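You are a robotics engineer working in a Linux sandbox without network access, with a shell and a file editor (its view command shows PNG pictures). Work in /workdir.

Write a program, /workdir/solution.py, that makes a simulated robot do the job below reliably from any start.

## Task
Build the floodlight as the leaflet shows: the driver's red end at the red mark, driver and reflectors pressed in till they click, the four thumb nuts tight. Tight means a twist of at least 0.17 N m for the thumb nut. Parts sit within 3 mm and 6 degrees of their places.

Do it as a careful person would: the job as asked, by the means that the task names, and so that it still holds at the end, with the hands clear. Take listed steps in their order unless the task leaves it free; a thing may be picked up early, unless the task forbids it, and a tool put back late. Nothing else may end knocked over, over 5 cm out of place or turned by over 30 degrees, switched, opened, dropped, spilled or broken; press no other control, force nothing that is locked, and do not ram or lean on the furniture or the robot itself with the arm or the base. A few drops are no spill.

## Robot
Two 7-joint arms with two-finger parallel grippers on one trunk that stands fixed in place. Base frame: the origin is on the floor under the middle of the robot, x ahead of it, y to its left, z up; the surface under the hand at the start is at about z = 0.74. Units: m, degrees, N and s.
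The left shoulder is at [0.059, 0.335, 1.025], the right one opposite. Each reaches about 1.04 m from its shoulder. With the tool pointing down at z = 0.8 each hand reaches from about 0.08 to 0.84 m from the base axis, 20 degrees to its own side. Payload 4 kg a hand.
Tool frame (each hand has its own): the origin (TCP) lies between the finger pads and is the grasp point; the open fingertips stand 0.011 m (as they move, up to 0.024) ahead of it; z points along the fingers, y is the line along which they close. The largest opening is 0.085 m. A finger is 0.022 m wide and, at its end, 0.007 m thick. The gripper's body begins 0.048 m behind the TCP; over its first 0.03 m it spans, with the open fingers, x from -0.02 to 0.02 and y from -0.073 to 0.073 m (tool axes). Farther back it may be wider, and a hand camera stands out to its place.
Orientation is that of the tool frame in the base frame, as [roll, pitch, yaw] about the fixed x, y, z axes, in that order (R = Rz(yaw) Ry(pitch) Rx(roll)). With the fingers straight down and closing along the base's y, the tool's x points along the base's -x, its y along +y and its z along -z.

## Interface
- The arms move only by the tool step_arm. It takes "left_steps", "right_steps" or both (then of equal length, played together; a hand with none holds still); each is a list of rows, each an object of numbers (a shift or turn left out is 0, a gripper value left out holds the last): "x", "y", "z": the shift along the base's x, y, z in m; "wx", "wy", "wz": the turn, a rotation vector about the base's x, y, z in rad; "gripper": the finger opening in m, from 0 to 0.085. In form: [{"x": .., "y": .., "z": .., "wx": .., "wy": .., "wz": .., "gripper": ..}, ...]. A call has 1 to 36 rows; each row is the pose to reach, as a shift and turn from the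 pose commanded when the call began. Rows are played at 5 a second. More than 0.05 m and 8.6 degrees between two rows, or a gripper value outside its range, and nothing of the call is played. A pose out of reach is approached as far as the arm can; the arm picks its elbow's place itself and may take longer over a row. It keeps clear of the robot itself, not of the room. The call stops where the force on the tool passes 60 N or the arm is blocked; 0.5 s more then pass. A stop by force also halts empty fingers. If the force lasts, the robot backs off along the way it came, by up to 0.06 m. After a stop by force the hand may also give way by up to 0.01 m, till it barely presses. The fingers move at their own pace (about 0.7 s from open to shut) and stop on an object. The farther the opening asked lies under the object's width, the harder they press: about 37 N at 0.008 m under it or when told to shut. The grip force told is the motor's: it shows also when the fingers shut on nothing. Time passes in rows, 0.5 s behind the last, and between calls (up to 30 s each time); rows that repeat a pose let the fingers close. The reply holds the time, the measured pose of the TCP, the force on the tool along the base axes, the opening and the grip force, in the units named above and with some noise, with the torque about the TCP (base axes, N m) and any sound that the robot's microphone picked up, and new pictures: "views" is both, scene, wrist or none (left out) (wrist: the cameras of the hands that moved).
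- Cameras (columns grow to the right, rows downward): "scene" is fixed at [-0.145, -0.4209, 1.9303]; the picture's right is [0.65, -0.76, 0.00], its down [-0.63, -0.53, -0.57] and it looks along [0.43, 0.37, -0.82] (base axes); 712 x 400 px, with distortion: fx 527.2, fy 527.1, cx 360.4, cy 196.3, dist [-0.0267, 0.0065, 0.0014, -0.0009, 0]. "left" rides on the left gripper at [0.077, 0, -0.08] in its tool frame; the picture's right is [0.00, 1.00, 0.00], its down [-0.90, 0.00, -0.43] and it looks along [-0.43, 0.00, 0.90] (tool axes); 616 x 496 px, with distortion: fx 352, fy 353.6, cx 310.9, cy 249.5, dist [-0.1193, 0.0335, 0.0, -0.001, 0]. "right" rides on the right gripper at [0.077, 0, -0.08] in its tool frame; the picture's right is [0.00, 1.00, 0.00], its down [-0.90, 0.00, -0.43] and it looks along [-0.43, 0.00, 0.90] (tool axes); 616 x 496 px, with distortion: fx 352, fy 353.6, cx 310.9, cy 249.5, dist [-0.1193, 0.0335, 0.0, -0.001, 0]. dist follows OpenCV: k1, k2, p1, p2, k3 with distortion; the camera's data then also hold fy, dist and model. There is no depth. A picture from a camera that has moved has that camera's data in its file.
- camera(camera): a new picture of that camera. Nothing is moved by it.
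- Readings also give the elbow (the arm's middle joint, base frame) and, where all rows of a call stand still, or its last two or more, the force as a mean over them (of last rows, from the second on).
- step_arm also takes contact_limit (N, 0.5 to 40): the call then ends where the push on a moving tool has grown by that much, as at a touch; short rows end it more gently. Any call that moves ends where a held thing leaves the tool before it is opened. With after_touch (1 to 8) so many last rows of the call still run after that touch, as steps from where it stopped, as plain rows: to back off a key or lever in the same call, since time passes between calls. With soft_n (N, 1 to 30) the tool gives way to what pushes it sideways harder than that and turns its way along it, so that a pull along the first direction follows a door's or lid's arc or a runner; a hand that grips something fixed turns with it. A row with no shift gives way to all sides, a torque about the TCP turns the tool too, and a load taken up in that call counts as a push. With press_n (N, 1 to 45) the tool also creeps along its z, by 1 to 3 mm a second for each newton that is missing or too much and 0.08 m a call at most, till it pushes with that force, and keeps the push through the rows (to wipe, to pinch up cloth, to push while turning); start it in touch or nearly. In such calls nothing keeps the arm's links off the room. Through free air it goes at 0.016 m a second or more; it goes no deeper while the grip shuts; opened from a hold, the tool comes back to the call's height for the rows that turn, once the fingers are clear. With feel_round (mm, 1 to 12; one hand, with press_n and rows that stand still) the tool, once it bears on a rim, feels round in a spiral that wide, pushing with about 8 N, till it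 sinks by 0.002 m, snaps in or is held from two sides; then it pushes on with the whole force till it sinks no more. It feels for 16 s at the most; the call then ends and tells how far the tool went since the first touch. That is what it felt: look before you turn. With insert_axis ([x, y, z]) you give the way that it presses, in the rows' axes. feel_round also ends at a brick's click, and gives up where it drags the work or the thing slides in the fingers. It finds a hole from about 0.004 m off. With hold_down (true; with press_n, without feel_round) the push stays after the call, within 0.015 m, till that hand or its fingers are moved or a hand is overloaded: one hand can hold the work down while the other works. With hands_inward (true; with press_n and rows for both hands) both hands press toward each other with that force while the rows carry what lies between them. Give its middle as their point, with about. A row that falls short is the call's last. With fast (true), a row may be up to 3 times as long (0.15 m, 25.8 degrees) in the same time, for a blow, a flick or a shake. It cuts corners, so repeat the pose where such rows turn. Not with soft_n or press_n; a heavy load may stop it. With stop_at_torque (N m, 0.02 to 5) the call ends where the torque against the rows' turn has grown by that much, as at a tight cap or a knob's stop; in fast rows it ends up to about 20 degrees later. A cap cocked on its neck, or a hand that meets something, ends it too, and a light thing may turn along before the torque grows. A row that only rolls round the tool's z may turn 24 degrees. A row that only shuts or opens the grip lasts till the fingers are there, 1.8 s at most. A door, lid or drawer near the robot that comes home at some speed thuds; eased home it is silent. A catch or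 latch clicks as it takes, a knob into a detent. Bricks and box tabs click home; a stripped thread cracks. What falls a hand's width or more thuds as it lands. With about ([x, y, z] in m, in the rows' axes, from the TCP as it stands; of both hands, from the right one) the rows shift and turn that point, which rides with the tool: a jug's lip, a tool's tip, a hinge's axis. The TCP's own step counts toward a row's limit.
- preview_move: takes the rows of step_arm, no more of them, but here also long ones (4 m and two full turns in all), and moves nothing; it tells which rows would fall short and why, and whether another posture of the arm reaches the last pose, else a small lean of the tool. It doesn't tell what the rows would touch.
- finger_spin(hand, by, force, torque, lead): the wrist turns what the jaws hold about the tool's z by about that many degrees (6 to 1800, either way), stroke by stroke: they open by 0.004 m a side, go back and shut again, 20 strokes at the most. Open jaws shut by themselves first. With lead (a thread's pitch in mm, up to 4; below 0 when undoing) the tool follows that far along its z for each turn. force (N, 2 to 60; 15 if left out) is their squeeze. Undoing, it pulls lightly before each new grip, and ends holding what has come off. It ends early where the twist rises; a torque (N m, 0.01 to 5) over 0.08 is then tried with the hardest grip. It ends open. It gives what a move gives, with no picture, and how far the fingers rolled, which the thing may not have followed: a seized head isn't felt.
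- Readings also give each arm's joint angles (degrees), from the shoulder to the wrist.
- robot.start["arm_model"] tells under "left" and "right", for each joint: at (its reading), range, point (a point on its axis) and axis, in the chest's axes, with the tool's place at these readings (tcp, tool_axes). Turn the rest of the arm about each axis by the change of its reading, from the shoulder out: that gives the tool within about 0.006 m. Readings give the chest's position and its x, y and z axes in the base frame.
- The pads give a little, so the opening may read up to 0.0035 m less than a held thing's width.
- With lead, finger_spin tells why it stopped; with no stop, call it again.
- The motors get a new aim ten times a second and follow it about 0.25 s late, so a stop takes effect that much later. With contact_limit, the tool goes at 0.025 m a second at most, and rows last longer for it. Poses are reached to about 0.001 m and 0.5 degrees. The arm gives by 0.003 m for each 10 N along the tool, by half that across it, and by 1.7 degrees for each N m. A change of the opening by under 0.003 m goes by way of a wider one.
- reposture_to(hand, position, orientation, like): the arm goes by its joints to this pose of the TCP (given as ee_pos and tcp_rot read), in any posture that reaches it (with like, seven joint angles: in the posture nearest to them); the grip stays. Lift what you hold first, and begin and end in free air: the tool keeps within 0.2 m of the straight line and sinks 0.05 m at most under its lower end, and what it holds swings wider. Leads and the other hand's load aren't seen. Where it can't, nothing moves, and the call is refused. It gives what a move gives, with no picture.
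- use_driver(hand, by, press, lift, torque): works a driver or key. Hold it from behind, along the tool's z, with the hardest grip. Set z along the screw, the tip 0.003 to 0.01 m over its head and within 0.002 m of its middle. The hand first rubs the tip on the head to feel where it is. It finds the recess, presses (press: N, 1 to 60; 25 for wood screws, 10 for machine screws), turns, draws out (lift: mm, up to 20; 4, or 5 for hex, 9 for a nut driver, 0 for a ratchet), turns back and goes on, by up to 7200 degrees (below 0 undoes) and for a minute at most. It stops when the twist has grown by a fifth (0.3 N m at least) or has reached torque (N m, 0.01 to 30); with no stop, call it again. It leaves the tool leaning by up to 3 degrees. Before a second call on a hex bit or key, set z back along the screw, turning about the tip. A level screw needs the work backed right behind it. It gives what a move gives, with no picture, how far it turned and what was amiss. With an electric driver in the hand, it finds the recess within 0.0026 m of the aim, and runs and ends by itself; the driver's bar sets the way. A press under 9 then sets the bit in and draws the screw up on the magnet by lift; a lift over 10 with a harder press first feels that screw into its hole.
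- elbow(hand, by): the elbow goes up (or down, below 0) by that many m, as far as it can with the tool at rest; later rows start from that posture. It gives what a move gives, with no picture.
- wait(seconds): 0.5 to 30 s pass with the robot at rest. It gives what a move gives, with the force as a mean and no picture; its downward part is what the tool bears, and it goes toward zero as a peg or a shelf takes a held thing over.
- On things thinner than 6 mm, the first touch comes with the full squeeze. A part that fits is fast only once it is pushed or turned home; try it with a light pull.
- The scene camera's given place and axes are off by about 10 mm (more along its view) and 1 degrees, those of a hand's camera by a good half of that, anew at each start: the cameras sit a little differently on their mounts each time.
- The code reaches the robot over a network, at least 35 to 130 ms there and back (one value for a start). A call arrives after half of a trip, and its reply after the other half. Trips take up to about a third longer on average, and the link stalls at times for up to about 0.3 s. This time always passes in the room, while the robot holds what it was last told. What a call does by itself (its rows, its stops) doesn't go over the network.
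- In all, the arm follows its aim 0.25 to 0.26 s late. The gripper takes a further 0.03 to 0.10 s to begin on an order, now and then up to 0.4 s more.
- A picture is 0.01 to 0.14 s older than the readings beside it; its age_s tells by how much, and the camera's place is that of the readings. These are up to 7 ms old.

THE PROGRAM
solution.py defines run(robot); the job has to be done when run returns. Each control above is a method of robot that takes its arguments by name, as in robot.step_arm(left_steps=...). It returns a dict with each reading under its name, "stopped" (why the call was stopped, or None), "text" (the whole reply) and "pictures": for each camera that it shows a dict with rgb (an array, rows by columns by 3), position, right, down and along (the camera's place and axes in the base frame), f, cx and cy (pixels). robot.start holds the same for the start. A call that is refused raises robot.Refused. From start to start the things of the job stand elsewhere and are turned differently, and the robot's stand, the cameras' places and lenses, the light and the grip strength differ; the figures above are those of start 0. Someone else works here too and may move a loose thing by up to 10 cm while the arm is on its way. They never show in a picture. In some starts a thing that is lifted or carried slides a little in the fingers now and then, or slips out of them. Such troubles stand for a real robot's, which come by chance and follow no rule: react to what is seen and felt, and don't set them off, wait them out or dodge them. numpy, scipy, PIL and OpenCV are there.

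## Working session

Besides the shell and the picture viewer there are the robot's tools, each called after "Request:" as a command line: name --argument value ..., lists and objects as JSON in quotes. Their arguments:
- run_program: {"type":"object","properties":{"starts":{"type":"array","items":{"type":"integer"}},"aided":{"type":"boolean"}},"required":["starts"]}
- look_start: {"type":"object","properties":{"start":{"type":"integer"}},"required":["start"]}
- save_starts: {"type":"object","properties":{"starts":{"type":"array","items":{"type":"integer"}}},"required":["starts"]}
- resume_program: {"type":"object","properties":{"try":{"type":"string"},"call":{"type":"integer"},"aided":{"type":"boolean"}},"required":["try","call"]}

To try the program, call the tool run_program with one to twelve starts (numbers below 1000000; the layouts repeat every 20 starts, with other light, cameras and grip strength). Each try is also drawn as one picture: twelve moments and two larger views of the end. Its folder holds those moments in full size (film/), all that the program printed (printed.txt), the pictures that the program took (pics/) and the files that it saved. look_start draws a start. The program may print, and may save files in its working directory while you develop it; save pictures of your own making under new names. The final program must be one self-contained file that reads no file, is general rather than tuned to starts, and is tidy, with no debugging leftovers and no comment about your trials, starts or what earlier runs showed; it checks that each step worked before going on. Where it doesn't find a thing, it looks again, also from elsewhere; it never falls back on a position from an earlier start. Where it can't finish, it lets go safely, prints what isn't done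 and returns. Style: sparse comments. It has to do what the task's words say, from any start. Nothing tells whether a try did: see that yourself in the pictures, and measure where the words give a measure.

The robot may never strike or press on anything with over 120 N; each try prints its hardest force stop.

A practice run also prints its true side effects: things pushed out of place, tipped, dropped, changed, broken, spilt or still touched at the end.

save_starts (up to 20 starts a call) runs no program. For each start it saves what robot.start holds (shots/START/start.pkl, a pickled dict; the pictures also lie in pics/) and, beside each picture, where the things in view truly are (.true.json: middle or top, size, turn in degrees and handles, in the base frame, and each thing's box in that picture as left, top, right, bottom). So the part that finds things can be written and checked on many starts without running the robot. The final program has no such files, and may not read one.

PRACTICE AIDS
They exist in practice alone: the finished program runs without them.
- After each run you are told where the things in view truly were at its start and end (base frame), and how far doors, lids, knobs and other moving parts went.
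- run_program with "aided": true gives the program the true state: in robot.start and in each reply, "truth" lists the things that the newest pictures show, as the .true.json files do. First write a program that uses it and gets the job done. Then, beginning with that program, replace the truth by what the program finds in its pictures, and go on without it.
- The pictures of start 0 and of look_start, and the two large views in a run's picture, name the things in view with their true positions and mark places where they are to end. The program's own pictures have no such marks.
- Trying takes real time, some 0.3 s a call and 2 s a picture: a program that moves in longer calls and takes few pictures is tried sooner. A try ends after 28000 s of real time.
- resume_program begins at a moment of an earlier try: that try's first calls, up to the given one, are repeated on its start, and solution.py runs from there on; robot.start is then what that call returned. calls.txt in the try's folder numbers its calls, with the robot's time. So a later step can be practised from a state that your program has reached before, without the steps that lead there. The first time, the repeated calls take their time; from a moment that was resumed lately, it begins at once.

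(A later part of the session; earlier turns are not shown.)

```bash
cd /workdir && ls runs && cat tmp/s.sh tmp/v1.py tmp/dev.py tmp/c3.py && grep -v cand runs/013_start9/log.txt | grep -n -A200 '^seal' | cut -c1-230 | head -230
```

```text
002_start0
003_start0
004_start0
005_start1
005_start16
005_start5
005_start7
005_start8
005_start9
006_start0
007_start0
008_start0
009_start0
010_start0
011_start0
012_start1
013_start1
013_start4
013_start9
#!/bin/bash
# summary of runs
for d in /workdir/runs/$1_*; do echo "== $(basename $d)"; grep -v -E "cand|stage" $d/log.txt | awk '
/^(driver|LED|reflector|seal|cover|thumb)/ {cur=$0; shown=0; next}
function show(){ if(!shown&&cur){print "["cur"]"; shown=1}; print substr($0,1,190)}
/^  held/ {if($3<0.62) show(); next}
/^  (seen|before|seated)/ {if($2<0.68) show(); next}
/^  housing/ {if($2<0.52) show(); next}
/^  grasp cost/ {if($3>1.5) show(); next}
/^  pressed/ {if($2==10) show(); next}
/^  spun/ {if($3<0.55) show(); next}
/heard: snap/ {next}
/twist at the wrist/ {next}
/^(init|fine|stock|  gap)/ {next}
/twists/ {tw=tw" "$(NF-3)$(NF-2)$(NF-1)NF-2; sq=$NF; next}
{show()}
END {print "twists" tw, "grip", sq}'; done
import sys; sys.path.insert(0,'/workdir/tmp')
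import pickle, cv2, numpy as np, glob
d=sys.argv[1]; crop=eval(sys.argv[2]); z=float(sys.argv[3]); cols=int(sys.argv[4]); ims=[]
for n in sys.argv[5:]:
    p=pickle.load(open(glob.glob(f'{d}/v{int(n):03d}_*.pkl')[0],'rb'))
    im=cv2.imdecode(p['rgb'],1)[:,:,::-1]
    if crop: im=im[crop[1]:crop[3],crop[0]:crop[2]]
    im=cv2.resize(np.ascontiguousarray(im),None,fx=z,fy=z,interpolation=cv2.INTER_CUBIC if z>1 else cv2.INTER_AREA)
    cv2.putText(im,n,(4,16),0,0.6,(0,0,255),2); ims.append(im)
while len(ims)%cols: ims.append(ims[0]*0)
cv2.imwrite('/workdir/tmp/a.png',np.vstack([np.hstack(ims[i:i+cols]) for i in range(0,len(ims),cols)]))
import glob,pickle,types,sys
for _f in sorted(glob.glob('/workdir/src/[a-y]_*.py')): exec(compile(open(_f).read(),_f,'exec'))
class FakeArm:
    def __init__(s,side='left',err=None):
        s.side=side; s.gap=.085; s.mount=np.eye(4); s.mount[:3]=np.c_[[0,1,0],[-.9026,0,-.4305],[-.4305,0,.9026],[.077,0,-.08]]
        s.mount_error=np.eye(4) if err is None else pose(err[:3]*1e-3,err[3:6]*1e-3); s.held=None
def shot(f,arm):
    d=pickle.load(open(f,'rb')); arm.gap=d['read'][arm.side+'_finger_gap']; return Shot(d,arm)
def files(r): return sorted(glob.glob(f'/workdir/runs/{r:03d}_*/v*pkl'))
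def bgr(s): return s.rgb.clip(0,255).astype(np.uint8)[:,:,::-1].copy()
def sheet(ims,cols,name='/workdir/tmp/a.png'):
    ims=list(ims)
    while len(ims)%cols: ims.append(ims[0]*0)
    cv2.imwrite(name,np.vstack([np.hstack(ims[k:k+cols]) for k in range(0,len(ims),cols)]))
np.set_printoptions(suppress=True,linewidth=170,precision=2)
def overlay(s,things,others=(),zoom=1,crop=None):
    im=cv2.resize(bgr(s),None,fx=zoom,fy=zoom,interpolation=cv2.INTER_CUBIC); allp=[]
    for t in things:
        l,uv,n,e=visible_edges(s,t,others)
        if len(uv)<1: continue
        m,st=find_edges(s,uv,n,e,2.0); allp.append(uv)
        for p,a,b in zip(uv,m,st): cv2.circle(im,tuple((((p+.5)*zoom-.5)*16).round().astype(int)),12,(0,255,0) if b>2.5 and abs(a)<1 else (255,0,255),-1,cv2.LINE_AA,4)
    if crop:
        c=(np.vstack(allp).mean(0) if allp else np.array([308,248]))*zoom
        im=cv2.getRectSubPix(im,crop,tuple(c.round()))
    return im
def load_run(d,sel=None):
    arms={}; S=[]
    for i,f in enumerate(sorted(glob.glob(f'/workdir/runs/{d}/v*pkl'))):
        if sel is not None and i+1 not in sel: continue
        e=pickle.load(open(f,'rb')); e['rgb']=cv2.imdecode(e['rgb'],1); a=arms.setdefault(e['side'],FakeArm(e['side'])); a.mount=e['mount']; a.mount_error=e['err']; a.gap=e['read'][a.side+'_finger_gap']
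        s=Shot(e,a); s.truth=e['truth']; s.n=i+1; S.append(s)
    return S,arms
NAMES={'floodlight housing':HOUSING,'led module':MODULE,'seal frame':SEAL,'glazed cover':COVER,'led driver':DRIVER,'reflector cup':CUP,'thumb nut':NUT}
def true_things(start):
    T={}
    import json
    for c in ('scene','left','right'):
        for t in json.load(open(f'/workdir/shots/{start%20}/pics/000_{c}.true.json'))['things']:
            if t['name'] in NAMES:
                th=Thing(NAMES[t['name']],at(*t['centre'],t['yaw'])@at(0,-.014*(t['name']=='floodlight housing'),-t['size'][2]/2)); th.tilt=t['tilt']; T[tuple(t['centre'])]=th
    return list(T.values())
import sys; sys.path.insert(0,'/workdir/tmp')
import dev; from dev import *
dev.LOG=print
ims=[]
for d,sel in (('012_start1',[93,94,95,96,97]),('009_start0',[19,20,21])):
  S,arms=load_run(d,sel)
  best=[]
  step=STEPS[3]
  dev.LOG=lambda *a:None
  ih=max([inv(h) for h in step.holds],key=lambda h:fit_in_fingers(S[0],SEAL,h)[0]); ih0=ih
  dev.LOG=print
  for s in S:
    sh,T=fit_in_fingers(s,SEAL,ih); ih=inv(s.tool)@T
    tr=[t for t in s.truth if t['name']=='seal frame'][0]
    z=apply(T,hull_points(SEAL))[:,2]
    print(s.n,round(sh,2),twist(inv(ih0)@ih)*1000,'z',round(z.min(),4),round(z.max()+.005,4),tr['foot_top_z'],(apply(T,(0,0,.0025))-tr['centre'])*1000)
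    ims.append(overlay(s,[Thing(SEAL,T)]))
sheet([ims[i] for i in (0,2,5,7)],2)
220:seal frame left 0.32 call 347
221-  grasp cost 0.32 wind 74 room 0.034
222-  seen 0.87 479 [438.7 386.3 757.6] -101.0 tilt 0.1 ('true err', array([-0.3,  0.3,  0.1]), -101.0, 0, [0.758, 0.763])
223-  grasp cost 0.32 wind 74 room 0.035
224-     stage 0.8 [ 0.5 -0.   0.6 -5.3 -6.8 -1. ]
225-     stage 0.79 [ 0.9 -0.1  0.3 -9.8  3.8 -1.5]
226-     stage 0.87 [  1.1  -0.1   0.2 -10.3   5.7  -1.2]
227-  before 0.87 [  0.2  -0.2   0.1 -11.1   8.5   0. ]
228-  gap 0.0178 33.6 [-0.5 -0.4 -0.1]
229-     stage 0.81 [ 0.7 -0.6 -0.7  7.5  6.8 -1.5]
230-  held 109 0.81 [ 0.7 -0.6 -0.7  7.5  6.8 -1.5] ('true err', array([-0.8,  1. , -1.9]), -101.0, 0, [0.779, 0.784])
231-     stage 0.87 [ 0.5 -0.   0.2  0.1  2.5 -0.7]
232-  held 110 0.87 [ 0.5 -0.   0.2  0.1  2.5 -0.7] ('true err', array([-0.8, -0.3, -1.5]), -4.0, 1, [0.837, 0.843])
233-  housing 0.94 476 [ 1.  -0.4  0.1 -0.  -0.2  2.4]
234-     stage 0.85 [-0.   0.   0.1  3.6 -4.2 -1.1]
235-  held 111 0.85 [-0.   0.   0.1  3.6 -4.2 -1.1] ('true err', array([-0.9,  0.3, -0.7]), -4.0, 1, [0.813, 0.822])
236-  housing 0.91 393 [-0.  -0.1  0.3  0.1 -0.2 -0.2]
237-     stage 0.87 [ 0.   0.  -0.  -0.4  0.8  0.3]
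238-  held 112 0.87 [ 0.   0.  -0.  -0.4  0.8  0.3] ('true err', array([-0.6,  0.8, -0.8]), -4.0, 0, [0.807, 0.813])
239-  housing 0.89 364 [-0.1 -0.1  0.1 -0.1 -0.1  0.1]
240-     stage 0.79 [-0.  -0.  -0.1 -0.5  0.5  0.1]
241-     stage 0.79 [-0.   0.  -0.3  2.8  1.4  0.1]
242-     stage 0.8 [-0.   0.  -0.4  3.5  1.1  0.1]
243-  held 113 0.79 [-0.  -0.  -0.1 -0.5  0.5  0.1] ('true err', array([-0.6,  1. , -1.1]), -4.0, 1, [0.791, 0.798])
244-  pressed 5 [-0.2 -0.3 -4.7 -1.2  3.2  3.1] [-0.8 -1.1  0.1] 0
245-     stage 0.78 [ 0.1 -0.   0.5  3.7 -1.   5.5]
246-     stage 0.83 [ 0.1 -0.   1.5 -6.6 -5.2  5.7]
247-     stage 0.83 [ 0.1 -0.   1.5 -6.6 -5.3  5.8]
248-  held 114 0.78 [ 0.1 -0.   0.5  3.7 -1.   5.5] ('true err', array([-1.1,  0.6, -0.4]), -6.0, 0, [0.786, 0.791])
249-  pressed 10 [ 1.1 -3.2  1.1 -4.7 -5.7 36.2] [-5.8 -0.7  6.5] 0
250-     stage 0.79 [ -0.6  -0.   -0.1  -0.5 -12.5  -9.5]
251-     stage 0.84 [ -0.7  -0.1   1.5 -18.8 -17.6  -9.9]
252-     stage 0.86 [ -0.7  -0.1   1.6 -18.3 -19.6 -10. ]
253-  held 115 0.86 [ -0.7  -0.1   1.6 -18.3 -19.6 -10. ] ('true err', array([-0.7, -0.1,  2.4]), -5.0, 2, [0.799, 0.813])
254-     stage 0.81 [ 0.  -0.  -0.4 -0.6 -6.8 -0.5]
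255-  held 116 0.81 [ 0.  -0.  -0.4 -0.6 -6.8 -0.5] ('true err', array([-1.1, -0.4,  2.8]), -4.0, 4, [0.829, 0.843])
256-  housing 0.89 423 [  1.3  -4.3  -0.4  -0.6  -0.2 -26.4]
257-     stage 0.87 [ 0.   0.  -0.2  0.9  0.3  0.4]
258-  held 117 0.87 [ 0.   0.  -0.2  0.9  0.3  0.4] ('true err', array([-1. , -0.3,  3. ]), -5.0, 4, [0.806, 0.822])
259-  housing 0.9 389 [ 0.2  0.2 -0.1 -0.3 -0.3 -1.5]
260-     stage 0.84 [ 0.1  0.  -0.4  6.   0.2  1.2]
261-  held 118 0.84 [ 0.1  0.  -0.4  6.   0.2  1.2] ('true err', array([-0.6,  0.4,  2. ]), -5.0, 4, [0.798, 0.813])
262-  housing 0.87 352 [-0.1 -0.  -0.  -0.3 -0.3 -0.4]
263-     stage 0.83 [ 0.1  0.   0.6 -0.8  1.3  1.8]
264-  held 119 0.83 [ 0.1  0.   0.6 -0.8  1.3  1.8] ('true err', array([-0.2,  0. ,  0.6]), -6.0, 0, [0.786, 0.791])
265-  pressed 5 [  0.2  -0.8   0.6 -11.3  -1.    2.7] [1.1 1.9 5.7] 0
266-  housing 0.83 436 [-0.  -0.2 -0.1 -0.2 -0.2  1.5]
267-  seated 0.81 229 [ 0.8 -1.4  0.8  0.6 -2.5 -1.5] ('true err', array([-0.1,  0.2,  0.5]), -6.0, 0, [0.786, 0.791])
268-cover left 1.4 call 402
269-  grasp cost 1.4 wind 65 room 0.068
270-  seen 0.93 538 [681.8 403.3 755.6] 71.5 tilt 11.1 ('true err', array([-1.3,  0.6, -0.3]), -108.0, 11, [0.74, 0.812])
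271-  grasp cost 1.33 wind 65 room 0.07
272-     stage 0.79 [-0.8 -0.2  0.4  1.9  0.9  0.4]
273-     stage 0.79 [-0.9 -0.2  0.4  2.5  0.8  0.4]
274-     stage 0.81 [-0.9 -0.2  0.4  2.7  0.8  0.4]
275-  before 0.79 [ 0.3  0.2  0.5  2.  -0.8  1.1]
276-  gap 0.0141 34.1 [ 1.1 -0.3  0.6]
277-     stage 0.81 [-0.9  0.4  0.4 -6.4  3.5 -3.3]
278-  held 124 0.81 [-0.9  0.4  0.4 -6.4  3.5 -3.3] ('true err', array([-0.6,  0.8, -0.3]), -108.0, 10, [0.762, 0.832])
279-     stage 0.87 [ 0.1  0.1 -0.1  0.9  1.3 -1.3]
280-  held 125 0.87 [ 0.1  0.1 -0.1  0.9  1.3 -1.3] ('true err', array([-0.8,  0.7, -0.4]), -6.0, 0, [0.838, 0.881])
281-  housing 0.64 403 [ 0.3 -0.  -0.1  0.  -0.1  1.4]
282-     stage 0.87 [ 0.   0.1  0.1  1.1  0.6 -0.1]
283-  held 126 0.87 [ 0.   0.1  0.1  1.1  0.6 -0.1] ('true err', array([-0.2,  0.4,  0.2]), -5.0, 1, [0.814, 0.856])
284-  housing 0.55 273 [-0.2 -0.  -0.2 -0.1  0.  -0.2]
285-     stage 0.9 [-0.   0.1 -0.  -2.3 -0.6  0.4]
286-  held 127 0.9 [-0.   0.1 -0.  -2.3 -0.6  0.4] ('true err', array([-0.4,  0.7,  0.4]), -5.0, 1, [0.805, 0.848])
287-  housing 0.53 259 [-0.  -0.1 -0.1 -0.1  0.1  0.9]
288-     stage 0.86 [-0.   0.3 -0.   4.5 -0.2  0.2]
289-  held 128 0.86 [-0.   0.3 -0.   4.5 -0.2  0.2] ('true err', array([-0.5,  0.5,  0.6]), -5.0, 0, [0.791, 0.832])
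290-  pressed 5 [ 0.3  1.  -1.  -0.9  2.7  1.6] [-0.3  0.4  2.6] 0
291-  housing 0.66 359 [ 0.3 -0.  -0.2 -0.1 -0.  -1.2]
292-  seated 0.83 250 [ 0.8  0.3  1.2  4.4 -2.5  0.8] ('true err', array([-0.5,  0.7,  0.3]), -6.0, 0, [0.791, 0.832])
293-thumb nut left 0.02 call 430
294-  grasp cost 0.02 wind 125 room 0.013
295-  seen 0.93 142 [ 467.  -143.6  745.5] 75.0 tilt 1.3 ('true err', array([-1.1,  0.6, -0.5]), 163.0, 0, [0.746, 0.762])
296-  grasp cost 0.02 wind 125 room 0.013
297-     stage 0.84 [-0.3 -0.1 -0.  -0.2 -0.1 -0. ]
298-  before 0.84 [ 0.5 -0.1  0.   0.4 -2.4  0.3]
299-  gap 0.0247 31.2 [-0.5 -0.6 -0.2]
300-     stage 0.83 [-0.3 -0.1 -0.  -0.2  0.2  0. ]
301-  held 133 0.83 [-0.3 -0.1 -0.  -0.2  0.2  0. ] ('true err', array([-1. ,  0.8,  0.3]), 163.0, 0, [0.766, 0.782])
302-     stage 0.81 [-0.   0.  -0.  -0.2  0.1  0. ]
303-  held 134 0.81 [-0.   0.  -0.  -0.2  0.1  0. ] ('true err', array([-1.2,  1.2, -0.4]), 172.0, 0, [0.843, 0.86])
304-  housing 0.71 360 [-0.3 -0.6  0.4  0.   0.2 -1.9]
305-     stage 0.83 [-0.  -0.  -0.  -0.2  0.1  0. ]
306-  held 135 0.83 [-0.  -0.  -0.  -0.2  0.1  0. ] ('true err', array([-0.5,  0.5, -0.3]), 172.0, 0, [0.816, 0.832])
307-  housing 0.75 287 [0.2 0.3 0.3 0.1 0.2 0.1]
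308-     stage 0.79 [ 0.  -0.  -0.  -0.2  0.1  0. ]
309-     stage 0.79 [ 0.  -0.  -0.  -0.2  0.2 -0. ]
310-     stage 0.85 [ 0.8 -0.  -1.  -2.5  2.6 -0.7]
311-  held 136 0.79 [ 0.  -0.  -0.  -0.2  0.1  0. ] ('true err', array([-1.3,  0.3, -0.1]), 172.0, 0, [0.807, 0.823])
312-  housing 0.72 216 [ 0.  -0.2  0.3 -0.   0.2  2. ]
313-     stage 0.78 [-0.4 -0.  -0.  -0.   0.  -0. ]
314-     stage 0.78 [-0.4 -0.  -0.  -0.   0.  -0. ]
315-     stage 0.79 [-1.8 -0.1  1.1 -0.7 30.5 -0.8]
316-  held 137 0.78 [-0.4 -0.  -0.  -0.   0.  -0. ] ('true err', array([-0.7,  0.1, -0.3]), 171.0, 0, [0.803, 0.819])
317-  pressed 5 [-0.5  0.6 -6.8  1.8  0.2  3.9] [-2.6  2.1  5.5] 0
318-  housing 0.6 231 [-0.1 -0.2 -0.  -0.1  0.1 -2.3]
319-  spun False 0.79 [-0.1  0.4  3.2 -5.9  0.1  0. ] [  0.5   0.5  -5.   10.9 -10.2  -0. ] ('true err', array([ 0. , -0.2, -0.7]), 30.0, 0, [0.8, 0.816])
320-  housing 0.57 192 [ 0.5  0.2 -0.1 -0.1  0.1 -0.1]
321-  spun False 0.76 [-0.1  0.3  0.8 -6.4 -4.5  0. ] [ -0.2   0.5   1.4   0.5 -12.   -0. ] ('true err', array([-0.5, -0.4, -1.2]), -150.0, 0, [0.798, 0.814])
322-  !! 472 the twist at the wrist rose to the torque asked for ['fingers rolled: 372.0', 'strokes: 5', 'stopped: the twist at the wrist rose to the torque asked for']
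323-  housing 0.62 167 [ 0.3 -0.1  0.4 -0.1  0.1 -6.5]
324-  spun True 0.82 [-0.  -0.2  0.7 -0.6  1.7  0. ] [ 0.5 -0.8  0.5 -6.  -4.1  0. ] ('true err', array([-1.2, -0. ,  0.1]), 179.0, 0, [0.797, 0.813])
325-  twists [0.35, 0.39, 0.48] 35.7
326-  housing 0.68 429 [ 0.2  0.  -0.1  0.3 -0.2 -9. ]
327-  seated 0.86 65 [ 0.2 -0.1  0.5  9.8 -5.6 -0. ] ('true err', array([-0.2, -0. , -0.1]), 172.0, 0, [0.797, 0.813])
328-thumb nut left 0.62 call 487
329-  grasp cost 0.62 wind 106 room 0.013
330-  seen 0.92 140 [ 386.4 -262.2  746.1] 45.0 tilt 2.3 ('true err', array([-1.3,  0.8,  0. ]), -136.0, 0, [0.746, 0.762])
331-  grasp cost 0.58 wind 91 room 0.014
332-     stage 0.91 [ 0.2 -0.3 -0.   0.2  0.5 -0. ]
333-  before 0.91 [ 0.7 -0.1 -0.2  0.2 -0.7  1.4]
334-  gap 0.024 35.3 [-0.1  0.3 -0.3]
335-     stage 0.79 [ 0.4  1.  -0.  -0.6 -0.   0. ]
336-     stage 0.83 [ 0.4  1.1 -0.  -0.   0.  -0. ]
337-     stage 0.84 [  1.7   1.1  -1.2  -0.4 -18.4  -0. ]
338-  held 145 0.79 [ 0.4  1.  -0.  -0.6 -0.   0. ] ('true err', array([-0.1,  0.6, -0.7]), -135.0, 0, [0.767, 0.783])
339-     stage 0.86 [ 0.   0.1 -0.   0.1  0.  -0. ]
340-  held 146 0.86 [ 0.   0.1 -0.   0.1  0.  -0. ] ('true err', array([-0.6,  1.3, -0.5]), -112.0, 1, [0.847, 0.863])
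341-  housing 0.66 327 [ 0.3  0.  -0.4  0.3 -0.2  2.6]
342-     stage 0.87 [ 0.   0.  -0.   0.1  0.1 -0. ]
343-  held 147 0.87 [ 0.   0.  -0.   0.1  0.1 -0. ] ('true err', array([-0.5,  0.8, -0.3]), -112.0, 0, [0.818, 0.834])
344-  housing 0.66 275 [ 0.   0.1 -0.   0.1 -0.1  0.5]
345-     stage 0.87 [ 0.   0.  -0.   0.1  0.1 -0. ]
346-  held 148 0.87 [ 0.   0.  -0.   0.1  0.1 -0. ] ('true err', array([-0.3,  0.9, -0.4]), -112.0, 0, [0.808, 0.824])
347-  housing 0.62 229 [-0.1  0.3 -0.   0.1 -0.  -0.2]
348-     stage 0.74 [ 0.1 -0.  -0.   0.1  0.3 -0. ]
349-     stage 0.74 [ 0.1 -0.  -0.   0.1  0.3 -0. ]
350-     stage 0.87 [ 1.9  0.  -2.1  0.4 -9.3 -0.3]
351-  held 149 0.87 [ 1.9  0.  -2.1  0.4 -9.3 -0.3] ('true err', array([ 0.6,  2.5, -2.6]), -112.0, 0, [0.803, 0.819])
352-  pressed 5 [ 0.1 -0.1 -5.9 -1.4 -2.8  1.8] [-1.4  0.5  5.4] 0
353-  !! 519 stopped in row 6 (left hand): it sank and bears again, or is held from two sides; the commanded pose is now the measured one ['the left tool went since the first touch: [-0.0049, -0.0039, -0.0005]', 'stopped in row 6 
354-     stage 0.89 [ 0.5 -0.   0.   0.2 -0.  -0. ]
355-  held 150 0.89 [ 0.5 -0.   0.   0.2 -0.  -0. ] ('true err', array([ 0.4,  3.2, -2.9]), -112.0, 0, [0.803, 0.819])
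356-  pressed 10 [  6.3   1.7  -5.7   7.3 -11.5   0.1] [-3.9 -2.   0.5] 0
357-     stage 0.86 [-0.  -0.   0.   0.2 -0.2  0. ]
358-  held 151 0.86 [-0.  -0.   0.   0.2 -0.2  0. ] ('true err', array([ 0.5,  2.5, -3. ]), -111.0, 0, [0.823, 0.839])
359-     stage 0.79 [ 0.1 -0.   0.   0.2 -0.4 -0. ]
360-     stage 0.79 [ 0.1 -0.   0.   0.1 -0.4 -0. ]
361-     stage 0.81 [-0.4 -0.   0.8  1.2 -8.1 -0. ]
362-  held 152 0.79 [ 0.1 -0.   0.   0.2 -0.4 -0. ] ('true err', array([-2.1,  2.8, -3.1]), -51.0, 1, [0.849, 0.866])
363-  housing 0.43 314 [  3.9   3.1   0.   -0.1  -0.2 -12.7]
364-     stage 0.83 [-0.   0.   0.   0.1 -0.4  0. ]
365-  held 153 0.83 [-0.   0.   0.   0.1 -0.4  0. ] ('true err', array([-1.7,  3.1, -2.4]), -52.0, 1, [0.82, 0.837])
366-  housing 0.68 354 [ 1.6  0.1 -0.1  0.2 -0.1 -1.8]
367-     stage 0.81 [ 0.   0.   0.   0.1 -0.4 -0. ]
368-  held 154 0.81 [ 0.   0.   0.   0.1 -0.4 -0. ] ('true err', array([-1.3,  2.5, -2.8]), -52.0, 1, [0.81, 0.826])
369-  housing 0.72 312 [-0.  -0.2 -0.   0.  -0.1 -0.7]
370-     stage 0.85 [ 0.   0.   0.   0.1 -0.5 -0. ]
371-  held 155 0.85 [ 0.   0.   0.   0.1 -0.5 -0. ] ('true err', array([-2.1,  2.5, -3. ]), -52.0, 1, [0.803, 0.82])
372-  pressed 5 [ 1.6 -0.4 -4.3  5.6 -1.7 -0.9] [-1.9  0.1  4.6] 0
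373-  !! 542 the grip shut on nothing ['fingers rolled: 130.0', 'strokes: 2', 'stopped: the grip shut on nothing']
374-  housing 0.85 150 [ 0.2  0.5  0.  -0.   0.  -1.5]
375-  spun True 0.0 [ 0.  0.  0.  0.  0. -0.] [ 2.1  1.6 -4.1 -6.  12.9 -0. ] ('true err', array([-26.7,  36.8,  56.4]), -51.0, 180, [0.74, 0.756])
376-Looking again: the thumb nut is not on its stud.
377-  housing 0.75 3250 [-1.1 -0.2  0.1  0.3 -0.   2. ]
378-stock [('hou', 558, 40, 740), ('thu', 431, -308, 746), ('thu', 334, -237, 742)]
379-thumb nut left 1.14 call 572
380-  grasp cost 1.14 wind 154 room 0.005
381-  seen 0.86 131 [ 337.5 -236.9  742. ] 90.0 tilt 16.0 ('true err', array([-0.7,  0.2, -0.3]), -14.0, 18, [0.737, 0.762])
382-  grasp cost 1.68 wind 139 room 0.003
383-     stage 0.82 [-0.9  0.1 -0.  -0.2 -0.2  0. ]
384-  before 0.82 [ 0.   0.1  0.2 -0.1 -2.8  1.6]
385-  gap 0.0245 33.5 [ 1.3 -0.5  1.7]
386-     stage 0.85 [-0.5  0.4 -0.  -0.3 -0.2 -0. ]
387-  held 172 0.85 [-0.5  0.4 -0.  -0.3 -0.2 -0. ] ('true err', array([-0.5,  1. , -0.7]), -14.0, 16, [0.757, 0.781])
388-     stage 0.86 [-0.1  0.  -0.   0.  -0.   0. ]
389-  held 173 0.86 [-0.1  0.  -0.   0.  -0.   0. ] ('true err', array([-0.6,  0.4, -0.4]), -6.0, 2, [0.848, 0.865])
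390-  housing 0.67 419 [ 0.7 -0.5 -0.3 -0.  -0.1 -0. ]
391-     stage 0.83 [-0.   0.  -0.   0.1  0.   0. ]
392-  held 174 0.83 [-0.   0.  -0.   0.1  0.   0. ] ('true err', array([-1. ,  1. , -1.1]), -5.0, 1, [0.816, 0.833])
393-  housing 0.69 307 [ 0.2 -0.  -0.1 -0.1 -0.  -0.6]
394-     stage 0.85 [-0. -0. -0. -0.  0. -0.]
395-  held 175 0.85 [-0. -0. -0. -0.  0. -0.] ('true err', array([-0.9,  1.1, -0.6]), -5.0, 2, [0.808, 0.824])
396-  housing 0.66 263 [-0.3  0.   0.  -0.1 -0.   1.1]
397-     stage 0.88 [ 0.   0.  -0.  -0.1  0.5 -0. ]
398-  held 176 0.88 [ 0.   0.  -0.  -0.1  0.5 -0. ] ('true err', array([-0.7,  1. , -0.7]), -5.0, 0, [0.803, 0.819])
399-  pressed 5 [-0.6  0.5 -6.   0.6  7.3 -0.5] [-2.2  1.6  5.6] 0
400-  housing 0.5 212 [-0.3  0.1  0.1  0.1  0.1  5.2]
401-  spun False 0.79 [ 0.   1.   3.3 -0.3  1.6  0. ] [-0.5  0.3 -5.4  4.   6.3  0. ] ('true err', array([ 0.1,  0.9, -1.4]), -103.0, 0, [0.801, 0.817])
402-  housing 0.55 205 [-0.3  0.1  0.1  0.1  0.1  0.8]
403-  spun False 0.74 [-0.1  1.1  1.3  5.1 -6.   0. ] [ -0.4   0.5   0.6   0.5 -19.8  -0. ] ('true err', array([ 0.2,  1.1, -0.3]), 75.0, 0, [0.798, 0.814])
404-  !! 620 the twist at the wrist rose to the torque asked for ['fingers rolled: 398.0', 'strokes: 6', 'stopped: the twist at the wrist rose to the torque asked for']
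405-  housing 0.84 181 [ 0.5  0.4  0.1  0.  -0.   0.2]
406-  spun True 0.78 [ -0.2  -0.5  -0.2  -0.  -11.1  -0. ] [ 1.4 -0.3  0.3 -2.5 -1.3 -0. ] ('true err', array([-0.7,  0.3, -0.8]), 19.0, 0, [0.797, 0.813])
407-  twists [0.05, 0.15, 0.17, 0.2, 0.25, 0.28, 0.31, 0.36] 35.8
408-  housing 0.73 380 [ 0.4 -0.4  0.2  0.2 -0.4 -1.7]
409-  seated 0.82 62 [-0.2 -0.8  0.3  3.  -1.  -0. ] ('true err', array([-0.5,  0.8, -0.2]), 6.0, 0, [0.797, 0.813])
410-thumb nut right 0.08 call 637
411-  grasp cost 0.08 wind 94 room 0.013
412-  seen 0.96 146 [ 431.6 -307.   746.5] 0.0 tilt 2.4 ('true err', array([0.5, 0.7, 0.5]), 93.0, 0, [0.746, 0.762])
413-  grasp cost 0.08 wind 94 room 0.017
414-     stage 0.88 [ 0.6 -0.6  0.   0.5  0.2  0. ]
415-  before 0.88 [ 0.1 -0.1 -0.1 -2.4  0.  -0.5]
416-  gap 0.0247 32.9 [0.2 0.3 0. ]
417-     stage 0.85 [ 0.4 -0.4 -0.   0.3  0.7 -0. ]
418-  held 184 0.85 [ 0.4 -0.4 -0.   0.3  0.7 -0. ] ('true err', array([0.3, 0.3, 0.9]), 93.0, 1, [0.765, 0.782])
419-     stage 0.85 [ 0.  -0.  -0.   0.2  0.6 -0. ]
420-  held 185 0.85 [ 0.  -0.  -0.   0.2  0.6 -0. ] ('true err', array([0.6, 0.2, 0.8]), 86.0, 1, [0.847, 0.863])
```

```bash
cd /workdir && awk '$1>=366 && $1<=402' runs/013_start9/calls_full.txt | sed -E 's/\[[-0-9., ]{35,}\]//' | cut -c1-330; echo; awk '$1>=508 && $1<=545' runs/013_start9/calls_full.txt | sed -E 's/\[[-0-9., ]{35,}\]//' | cut -c1-300
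```

```text
366 641.4 step_arm left {'left_steps': 3} [0.568, 0.098, 0.829] [-180.0, 0.0, -4.0] [0.4, -0.3, -0.5] [0.05, 0.01, 0.0] 0.0178 33.9  None []
367 642.6 step_arm left {'left_steps': 3} [0.5685, 0.0994, 0.8287] [-180.0, 0.0, -4.0] [-0.2, 0.6, -0.4] [0.05, 0.02, -0.04] 0.0178 34.0  None []
369 644.1 step_arm left {'left_steps': 3} [0.5686, 0.0995, 0.8287] [179.4, 0.2, -4.0] [1.1, 0.9, -0.6] [0.05, -0.02, 0.04] 0.0178 34.3  None []
370 645.3 step_arm left {'left_steps': 3} [0.5699, 0.099, 0.8299] [179.7, -0.2, -3.5] [-0.3, -0.6, -1.7] [0.02, 0.02, 0.0] 0.0178 33.3  None []
371 646.5 step_arm left {'left_steps': 3} [0.569, 0.0986, 0.8283] [179.7, -0.2, -4.0] [-0.1, -0.1, 0.6] [0.02, 0.0, 0.03] 0.0178 33.6  None []
372 647.8 step_arm left {'left_steps': 3} [0.5687, 0.0996, 0.8293] [179.7, -0.2, -4.0] [1.0, -0.1, -0.6] [0.06, -0.01, 0.01] 0.0178 33.8  None []
373 649.0 step_arm left {'left_steps': 3} [0.5683, 0.0996, 0.8281] [179.7, -0.2, -4.0] [0.0, 0.0, 0.1] [0.04, -0.03, 0.02] 0.0178 34.2  None []
374 650.2 step_arm left {'left_steps': 3} [0.5686, 0.0994, 0.8288] [179.7, -0.2, -4.0] [-0.4, 1.0, 0.2] [0.04, 0.0, -0.01] 0.0178 34.3  None []
375 652.5 step_arm left {'left_steps': 28, 'contact_limit': 4} [0.5686, 0.0995, 0.8229] [179.8, -0.2, -4.1] [1.1, -1.3, -3.3] [0.05, -0.03, -0.1] 0.0178 34.2  stopped in row 8 (left hand): the force on the tool changed by as much as was asked; the commanded pose now lies on the row's line, as far along as the tool got ["stopped 
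376 654.3 step_arm left {'left_steps': 6, 'press_n': 5} [0.5684, 0.0994, 0.8124] [179.7, -0.3, -4.1] [-0.8, -1.1, 0.1] [-0.01, -0.01, -0.04] 0.0178 34.3  None []
378 672.3 step_arm left {'left_steps': 6, 'press_n': 10, 'feel_round': 3} [0.5699, 0.1022, 0.8066] [179.5, 0.2, -6.0] [-5.8, -0.7, 6.5] [0.0, -0.29, 0.06] 0.0178 33.1  None ['the left tool went since the first touch: [0.0013, 0.0028, -0.0011]']
380 674.7 step_arm left {'left_steps': 6, 'press_n': 1} [0.5701, 0.1023, 0.8066] [179.6, 0.3, -5.6] [-2.9, -0.6, -0.5] [-0.08, 0.09, -0.27] 0.0178 33.3  None []
381 680.1 step_arm left {'left_steps': 24, 'contact_limit': 7} [0.5711, 0.1034, 0.8266] [-179.9, -0.2, -5.2] [-2.0, -1.8, -2.2] [0.2, -0.1, -0.15] 0.0178 33.2  None []
383 682.3 step_arm left {'left_steps': 5} [0.5698, 0.0993, 0.8575] [-179.6, 1.5, -3.6] [0.5, 0.0, -0.7] [0.01, -0.03, 0.03] 0.0178 33.6  None []
385 684.3 step_arm left {'left_steps': 5} [0.5714, 0.1034, 0.836] [-179.2, 1.3, -5.1] [0.7, -0.2, -1.2] [0.04, 0.02, 0.02] 0.0178 34.1  None []
386 685.5 step_arm left {'left_steps': 3} [0.5703, 0.1031, 0.8362] [-179.2, 1.3, -5.1] [-0.6, 1.0, -0.9] [0.07, 0.01, 0.0] 0.0178 33.8  None []
388 686.9 step_arm left {'left_steps': 3} [0.5699, 0.1024, 0.8285] [-179.2, 1.4, -5.0] [-0.2, 0.8, -1.3] [0.05, 0.01, 0.02] 0.0178 34.0  None []
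389 688.1 step_arm left {'left_steps': 3} [0.5703, 0.1023, 0.8285] [-179.5, 1.8, -5.4] [0.6, -0.4, -0.4] [0.0, 0.0, 0.11] 0.0178 33.6  None []
390 689.3 step_arm left {'left_steps': 3} [0.5699, 0.1027, 0.8276] [-179.3, 1.3, -5.3] [1.7, 0.6, -0.6] [0.01, 0.0, 0.12] 0.0178 33.8  None []
392 690.8 step_arm left {'left_steps': 3} [0.5697, 0.1029, 0.828] [-179.6, 1.3, -5.3] [1.5, 0.1, 0.2] [0.05, -0.02, 0.15] 0.0178 33.6  None []
393 692.0 step_arm left {'left_steps': 3} [0.5702, 0.1017, 0.8275] [-179.7, 1.4, -5.4] [0.6, 0.8, 0.5] [0.04, -0.07, 0.04] 0.0178 33.7  None []
394 693.2 step_arm left {'left_steps': 3} [0.57, 0.1029, 0.8274] [-179.7, 1.3, -5.3] [0.2, 0.8, -1.0] [0.04, -0.02, 0.09] 0.0178 33.2  None []
395 699.0 step_arm left {'left_steps': 27, 'contact_limit': 4} [0.5702, 0.1037, 0.8074] [179.6, 1.7, -5.5] [3.5, -0.4, -1.0] [-0.07, 0.0, -0.01] 0.0178 33.5  stopped in row 26 (left hand): the force on the tool changed by as much as was asked; the commanded pose now lies on the row's line, as far along as the tool got ["stopped 
396 700.9 step_arm left {'left_steps': 6, 'press_n': 5} [0.5703, 0.1037, 0.8062] [179.7, 1.5, -5.5] [1.1, 1.9, 5.7] [-0.18, 0.28, 0.01] 0.0178 32.9  None []
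398 702.8 step_arm left {'left_steps': 6, 'press_n': 1} [0.5702, 0.1036, 0.8063] [180.0, 1.5, -5.5] [2.2, 1.8, 0.0] [-0.2, 0.02, -0.03] 0.0178 33.2  None []
399 704.2 step_arm left {'left_steps': 3} [0.5691, 0.1033, 0.8064] [-179.5, 1.8, -5.5] [-0.6, 2.0, 0.2] [0.06, -0.01, -0.02] 0.0262 0.0  None []
400 706.4 step_arm left {'left_steps': 8} [0.5704, 0.1024, 0.827] [-179.5, 1.7, -5.5] [0.5, -0.7, 0.6] [-0.05, 0.0, -0.01] 0.0269 0.0  None []
401 708.5 step_arm left {'left_steps': 7} [0.5716, 0.1016, 0.8663] [-179.6, 1.7, -5.4] [0.2, -0.9, 0.1] [0.0, 0.04, -0.02] 0.0269 0.0  None []

509 1048.1 step_arm left {'left_steps': 3} [0.6559, 0.0922, 0.8361] [179.8, 0.3, -126.2] [0.0, -0.5, -0.6] [0.0, 0.02, 0.0] 0.024 35.9  None []
510 1049.3 step_arm left {'left_steps': 3} [0.6551, 0.0929, 0.8365] [-179.7, 0.0, -126.2] [0.8, -0.2, -0.4] [0.0, -0.01, -0.01] 0.024 35.7  None []
511 1050.5 step_arm left {'left_steps': 3} [0.6551, 0.0927, 0.8356] [-180.0, -0.4, -126.7] [-0.2, -0.3, 0.1] [0.01, 0.01, 0.02] 0.024 35.4  None []
512 1051.8 step_arm left {'left_steps': 3} [0.6558, 0.0915, 0.8358] [-180.0, -0.4, -126.7] [-1.1, -0.2, -1.0] [-0.01, -0.02, -0.01] 0.024 35.5  None []
513 1053.0 step_arm left {'left_steps': 3} [0.6562, 0.0928, 0.8371] [179.8, 0.2, -126.2] [0.1, 0.4, -0.2] [0.01, 0.0, 0.04] 0.024 35.1  None []
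514 1054.2 step_arm left {'left_steps': 3} [0.6554, 0.0932, 0.8351] [-179.8, 0.0, -126.2] [0.2, -0.2, 0.0] [0.04, 0.02, -0.01] 0.024 35.7  None []
515 1055.4 step_arm left {'left_steps': 3} [0.656, 0.0922, 0.8362] [-179.8, 0.0, -126.2] [0.4, -0.2, 0.3] [0.03, -0.04, 0.01] 0.024 35.2  None []
516 1057.9 step_arm left {'left_steps': 17, 'contact_limit': 4} [0.6557, 0.0923, 0.8307] [179.9, 0.1, -126.5] [1.0, 0.2, 0.9] [0.01, 0.06, 0.02] 0.024 35.2  stopped in row 9 (left hand): the force on the tool changed by as much as was asked; the commanded pose now lies on the row's line, as far alon
517 1059.7 step_arm left {'left_steps': 6, 'press_n': 5} [0.6557, 0.0923, 0.8307] [179.9, 0.1, -126.5] [-1.4, 0.5, 5.4] [0.03, 0.1, 0.0] 0.024 35.8  None []
519 1069.5 step_arm left {'left_steps': 6, 'press_n': 10, 'feel_round': 3} [0.6506, 0.0884, 0.8305] [-179.6, 0.6, -126.4] [-3.9, -2.0, 0.5] [-0.05, -0.04, -0.01] 0.024 34.8  stopped in row 6 (left hand): it sank and bears again, or is held from two sides; the commanded pose is now the measured one [
521 1071.5 step_arm left {'left_steps': 6, 'press_n': 1} [0.6506, 0.0885, 0.8305] [-179.5, 0.5, -126.4] [-3.7, -3.0, 1.2] [-0.11, -0.06, -0.04] 0.024 35.6  None []
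522 1076.9 step_arm left {'left_steps': 24, 'contact_limit': 7} [0.6521, 0.0909, 0.8499] [-179.6, 0.7, -126.3] [-0.3, -0.1, -0.5] [-0.01, 0.01, 0.02] 0.024 35.4  None []
524 1080.3 step_arm left {'left_steps': 13} [0.6579, 0.0915, 0.8768] [-179.8, -0.6, -66.1] [-0.4, -0.6, -0.2] [0.0, -0.03, 0.02] 0.024 35.5  None []
526 1083.0 step_arm left {'left_steps': 6} [0.6535, 0.0868, 0.8477] [-179.8, -0.6, -67.1] [-0.7, 0.4, -0.8] [-0.01, 0.06, -0.01] 0.024 35.4  None []
528 1084.6 step_arm left {'left_steps': 4} [0.6516, 0.0879, 0.8367] [-179.8, -0.6, -67.1] [-0.1, -0.6, 0.3] [-0.02, 0.05, 0.02] 0.024 35.3  None []
529 1085.8 step_arm left {'left_steps': 3} [0.652, 0.0877, 0.8374] [-179.8, -1.1, -67.6] [0.3, -0.3, -0.3] [-0.01, 0.01, 0.02] 0.024 35.4  None []
530 1087.0 step_arm left {'left_steps': 3} [0.6516, 0.0869, 0.8375] [-179.4, -0.6, -67.2] [-0.2, -0.5, -0.1] [0.0, 0.0, 0.03] 0.024 35.3  None []
532 1088.5 step_arm left {'left_steps': 3} [0.6516, 0.0871, 0.8374] [-179.9, -0.6, -67.2] [-0.1, -0.5, -0.8] [0.03, 0.02, 0.02] 0.024 34.9  None []
533 1089.7 step_arm left {'left_steps': 3} [0.6526, 0.0875, 0.8375] [-179.9, -0.6, -67.2] [-0.8, -0.2, 0.4] [0.02, -0.02, 0.02] 0.024 35.2  None []
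534 1090.9 step_arm left {'left_steps': 3} [0.6515, 0.0871, 0.8377] [-179.5, -1.1, -67.2] [0.1, -0.3, -0.1] [0.04, -0.01, -0.04] 0.024 35.7  None []
535 1092.1 step_arm left {'left_steps': 3} [0.6514, 0.0872, 0.8383] [-179.5, -0.6, -67.2] [-0.2, -0.5, -0.1] [0.0, 0.0, 0.03] 0.024 35.1  None []
536 1093.4 step_arm left {'left_steps': 3} [0.6522, 0.0878, 0.8383] [180.0, -0.6, -67.2] [0.1, 0.3, 0.7] [0.01, 0.02, 0.0] 0.024 35.0  None []
537 1094.6 step_arm left {'left_steps': 3} [0.6525, 0.0877, 0.8372] [180.0, -0.6, -67.2] [0.2, -0.2, 0.0] [-0.01, -0.01, -0.01] 0.024 35.4  None []
538 1095.8 step_arm left {'left_steps': 3} [0.6513, 0.0873, 0.8383] [-179.5, -0.6, -67.2] [0.4, 0.2, -0.3] [-0.01, -0.03, 0.0] 0.024 34.7  None []
539 1099.0 step_arm left {'left_steps': 17, 'contact_limit': 4} [0.6527, 0.0861, 0.8309] [-179.5, -0.6, -67.2] [0.4, 0.6, 1.3] [-0.01, 0.03, 0.0] 0.024 35.2  stopped in row 13 (left hand): the force on the tool changed by as much as was asked; the commanded pose now lies on the row's line, as far al
540 1100.8 step_arm left {'left_steps': 6, 'press_n': 5} [0.6529, 0.086, 0.8309] [-179.4, -0.6, -67.2] [-1.9, 0.1, 4.6] [0.07, 0.04, 0.02] 0.024 35.6  None []
542 1121.9 finger_spin left {'hand': 'left', 'by': 1800, 'torque': 0.22, 'lead': 1} [0.6518, 0.0866, 0.8282] [179.9, -0.7, -17.5] [0.1, -0.9, -1.3] [0.02, 0.02, 0.01] 0.0 29.1  the grip shut on nothing ['fingers rolled: 130.0', 'strokes: 2', 'stopped: the grip shut on nothing']
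544 1123.7 wait right {'seconds': 1} [0.3159, -0.5951, 1.0579] [179.9, -0.1, 74.9] [-1.0, 0.0, 0.8] [-0.07, -0.01, 0.0] 0.0496 0.1  None []
545 1125.1 step_arm left {'left_steps': 3} [0.6518, 0.0866, 0.8282] [179.9, -0.7, -17.5] [-0.2, -0.1, -0.1] [-0.01, 0.01, 0.02] 0.0099 0.0  None []
```

```bash
cd /workdir && python3 tmp/v1.py runs/013_start9 "(200,180,420,380)" 2.2 4 145 147 148 149 150 155 156 136 && tmp/s.sh 013
```

```text
== 013_start1
[seal frame left 0.29 call 302]
  pressed 10 [-0.1  5.5  1.7  8.2 -7.9 27.7] [-2.8  0.6 10.7] 0
  housing 0.25 124 [-2.1 -2.8  0.1 -0.  -0.1  0.2]
Looking again: the housing is no longer where it was.
  set down 3 [322.5 472.5 757.9]
[thumb nut right 1.05 call 607]
The floodlight is built.
twists [0.28,0.38,0.24]3 0.12,0.26,0.2]8 [0.38,0.32,0.32]3 [0.29,0.33,0.37]3 0.25,0.33,0.33]4 grip 34.3
== 013_start4
[LED module left 0.21 call 82]
  !! 106 stopped in row 6 (left hand): it sank and bears again, or is held from two sides; the commanded pose is now the measured one ['the left tool went since the first touch: [-0.0003, 0.
  pressed 10 [-0.5 -0.5  0.4 -1.7  0.1  4.2] [0.2 1.  0. ] 0
[cover left 0.33 call 308]
  housing 0.48 238 [ 0.2 -0.  -0.  -0.1  0.   0.3]
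  housing 0.5 231 [ 0.  -0.   0.1 -0.1  0.  -0.3]
[thumb nut right 1.87 call 489]
  grasp cost 1.87 wind 53 room 0.007
  grasp cost 1.91 wind 53 room 0.006
  pressed 10 [ -0.7  -1.4  -4.8 -13.5   5.4  -3.3] [6.1 2.4 7. ] 0
Looking again: the thumb nut does not come free.
[thumb nut left 0.94 call 550]
The floodlight is built.
twists 0.24,0.33,0.41]6 0.28,0.19,0.16]8 [0.41,0.46,0.52]3 0.36,0.28,0.38]4 [0.21,0.41,0.29]3 grip 43.1
== 013_start9
[LED module right 0.26 call 165]
  !! 200 stopped in row 6 (right hand): it sank and bears again, or is held from two sides; the commanded pose is now the measured one ['the right tool went since the first touch: [0.0003, 0
  pressed 10 [ 0.5  0.3  0.5 -2.9 -4.5 -0.3] [ 0.9 -1.  -0.4] 0
[reflector left 0.22 call 206]
  before 0.36 [-11.4   0.1  -2.3  -0.7 161.8   1.9]
Looking again: the reflector is no longer between the fingers.
[seal frame left 0.32 call 347]
  pressed 10 [ 1.1 -3.2  1.1 -4.7 -5.7 36.2] [-5.8 -0.7  6.5] 0
[thumb nut left 0.62 call 487]
  !! 519 stopped in row 6 (left hand): it sank and bears again, or is held from two sides; the commanded pose is now the measured one ['the left tool went since the first touch: [-0.0049, -0
  pressed 10 [  6.3   1.7  -5.7   7.3 -11.5   0.1] [-3.9 -2.   0.5] 0
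  housing 0.43 314 [  3.9   3.1   0.   -0.1  -0.2 -12.7]
  !! 542 the grip shut on nothing ['fingers rolled: 130.0', 'strokes: 2', 'stopped: the grip shut on nothing']
  spun True 0.0 [ 0.  0.  0.  0.  0. -0.] [ 2.1  1.6 -4.1 -6.  12.9 -0. ] ('true err', array([-26.7,  36.8,  56.4]), -51.0, 180, [0.74, 0.756])
Looking again: the thumb nut is not on its stud.
[thumb nut left 1.14 call 572]
  grasp cost 1.68 wind 139 room 0.003
  housing 0.5 212 [-0.3  0.1  0.1  0.1  0.1  5.2]
[thumb nut right 0.08 call 637]
Looking again: no thumb nut is to be seen.
Looking again: no thumb nut is to be seen.
Looking again: no thumb nut is to be seen.
  tight way -0.008
  !! 758 None ['right hand out of reach, approached as far as the arm can: row 8 (row 8: joint 4, 6 at its end (1 is at the shoulder); short by 0.02 m and 0.0 degrees)']
Looking again: the right arm fell short of a pose.
  !! 760 None ['right hand out of reach, approached as far as the arm can: row 3 (row 3: joint 4, 6 at its end (1 is at the shoulder); short by 0.005 m and 0.0 degrees)']
Looking again: the right arm fell short of a pose.
  !! 762 None ['right hand out of reach, approached as far as the arm can: row 1 (row 1: joint 4, 6 at its end (1 is at the shoulder); short by 0.004 m and 0.0 degrees)']
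Looking again: the right arm fell short of a pose.
  !! 764 None ['right hand out of reach, approached as far as the arm can: row 1 (row 1: joint 4, 6 at its end (1 is at the shoulder); short by 0.003 m and 0.0 degrees)']
Looking again: the right arm fell short of a pose.
Stopped: the thumb nut could not be fitted.
  !! 765 None ['right hand out of reach, approached as far as the arm can: row 1 (row 1: joint 4, 6 at its end (1 is at the shoulder); short by 0.004 m and 0.0 degrees)']
Stopped: the right arm fell short of a pose.
Not done: thumb nut.
twists [0.35,0.39,0.48]3 0.28,0.31,0.36]8 0.22,0.32,0.36]4 grip 35.8
```

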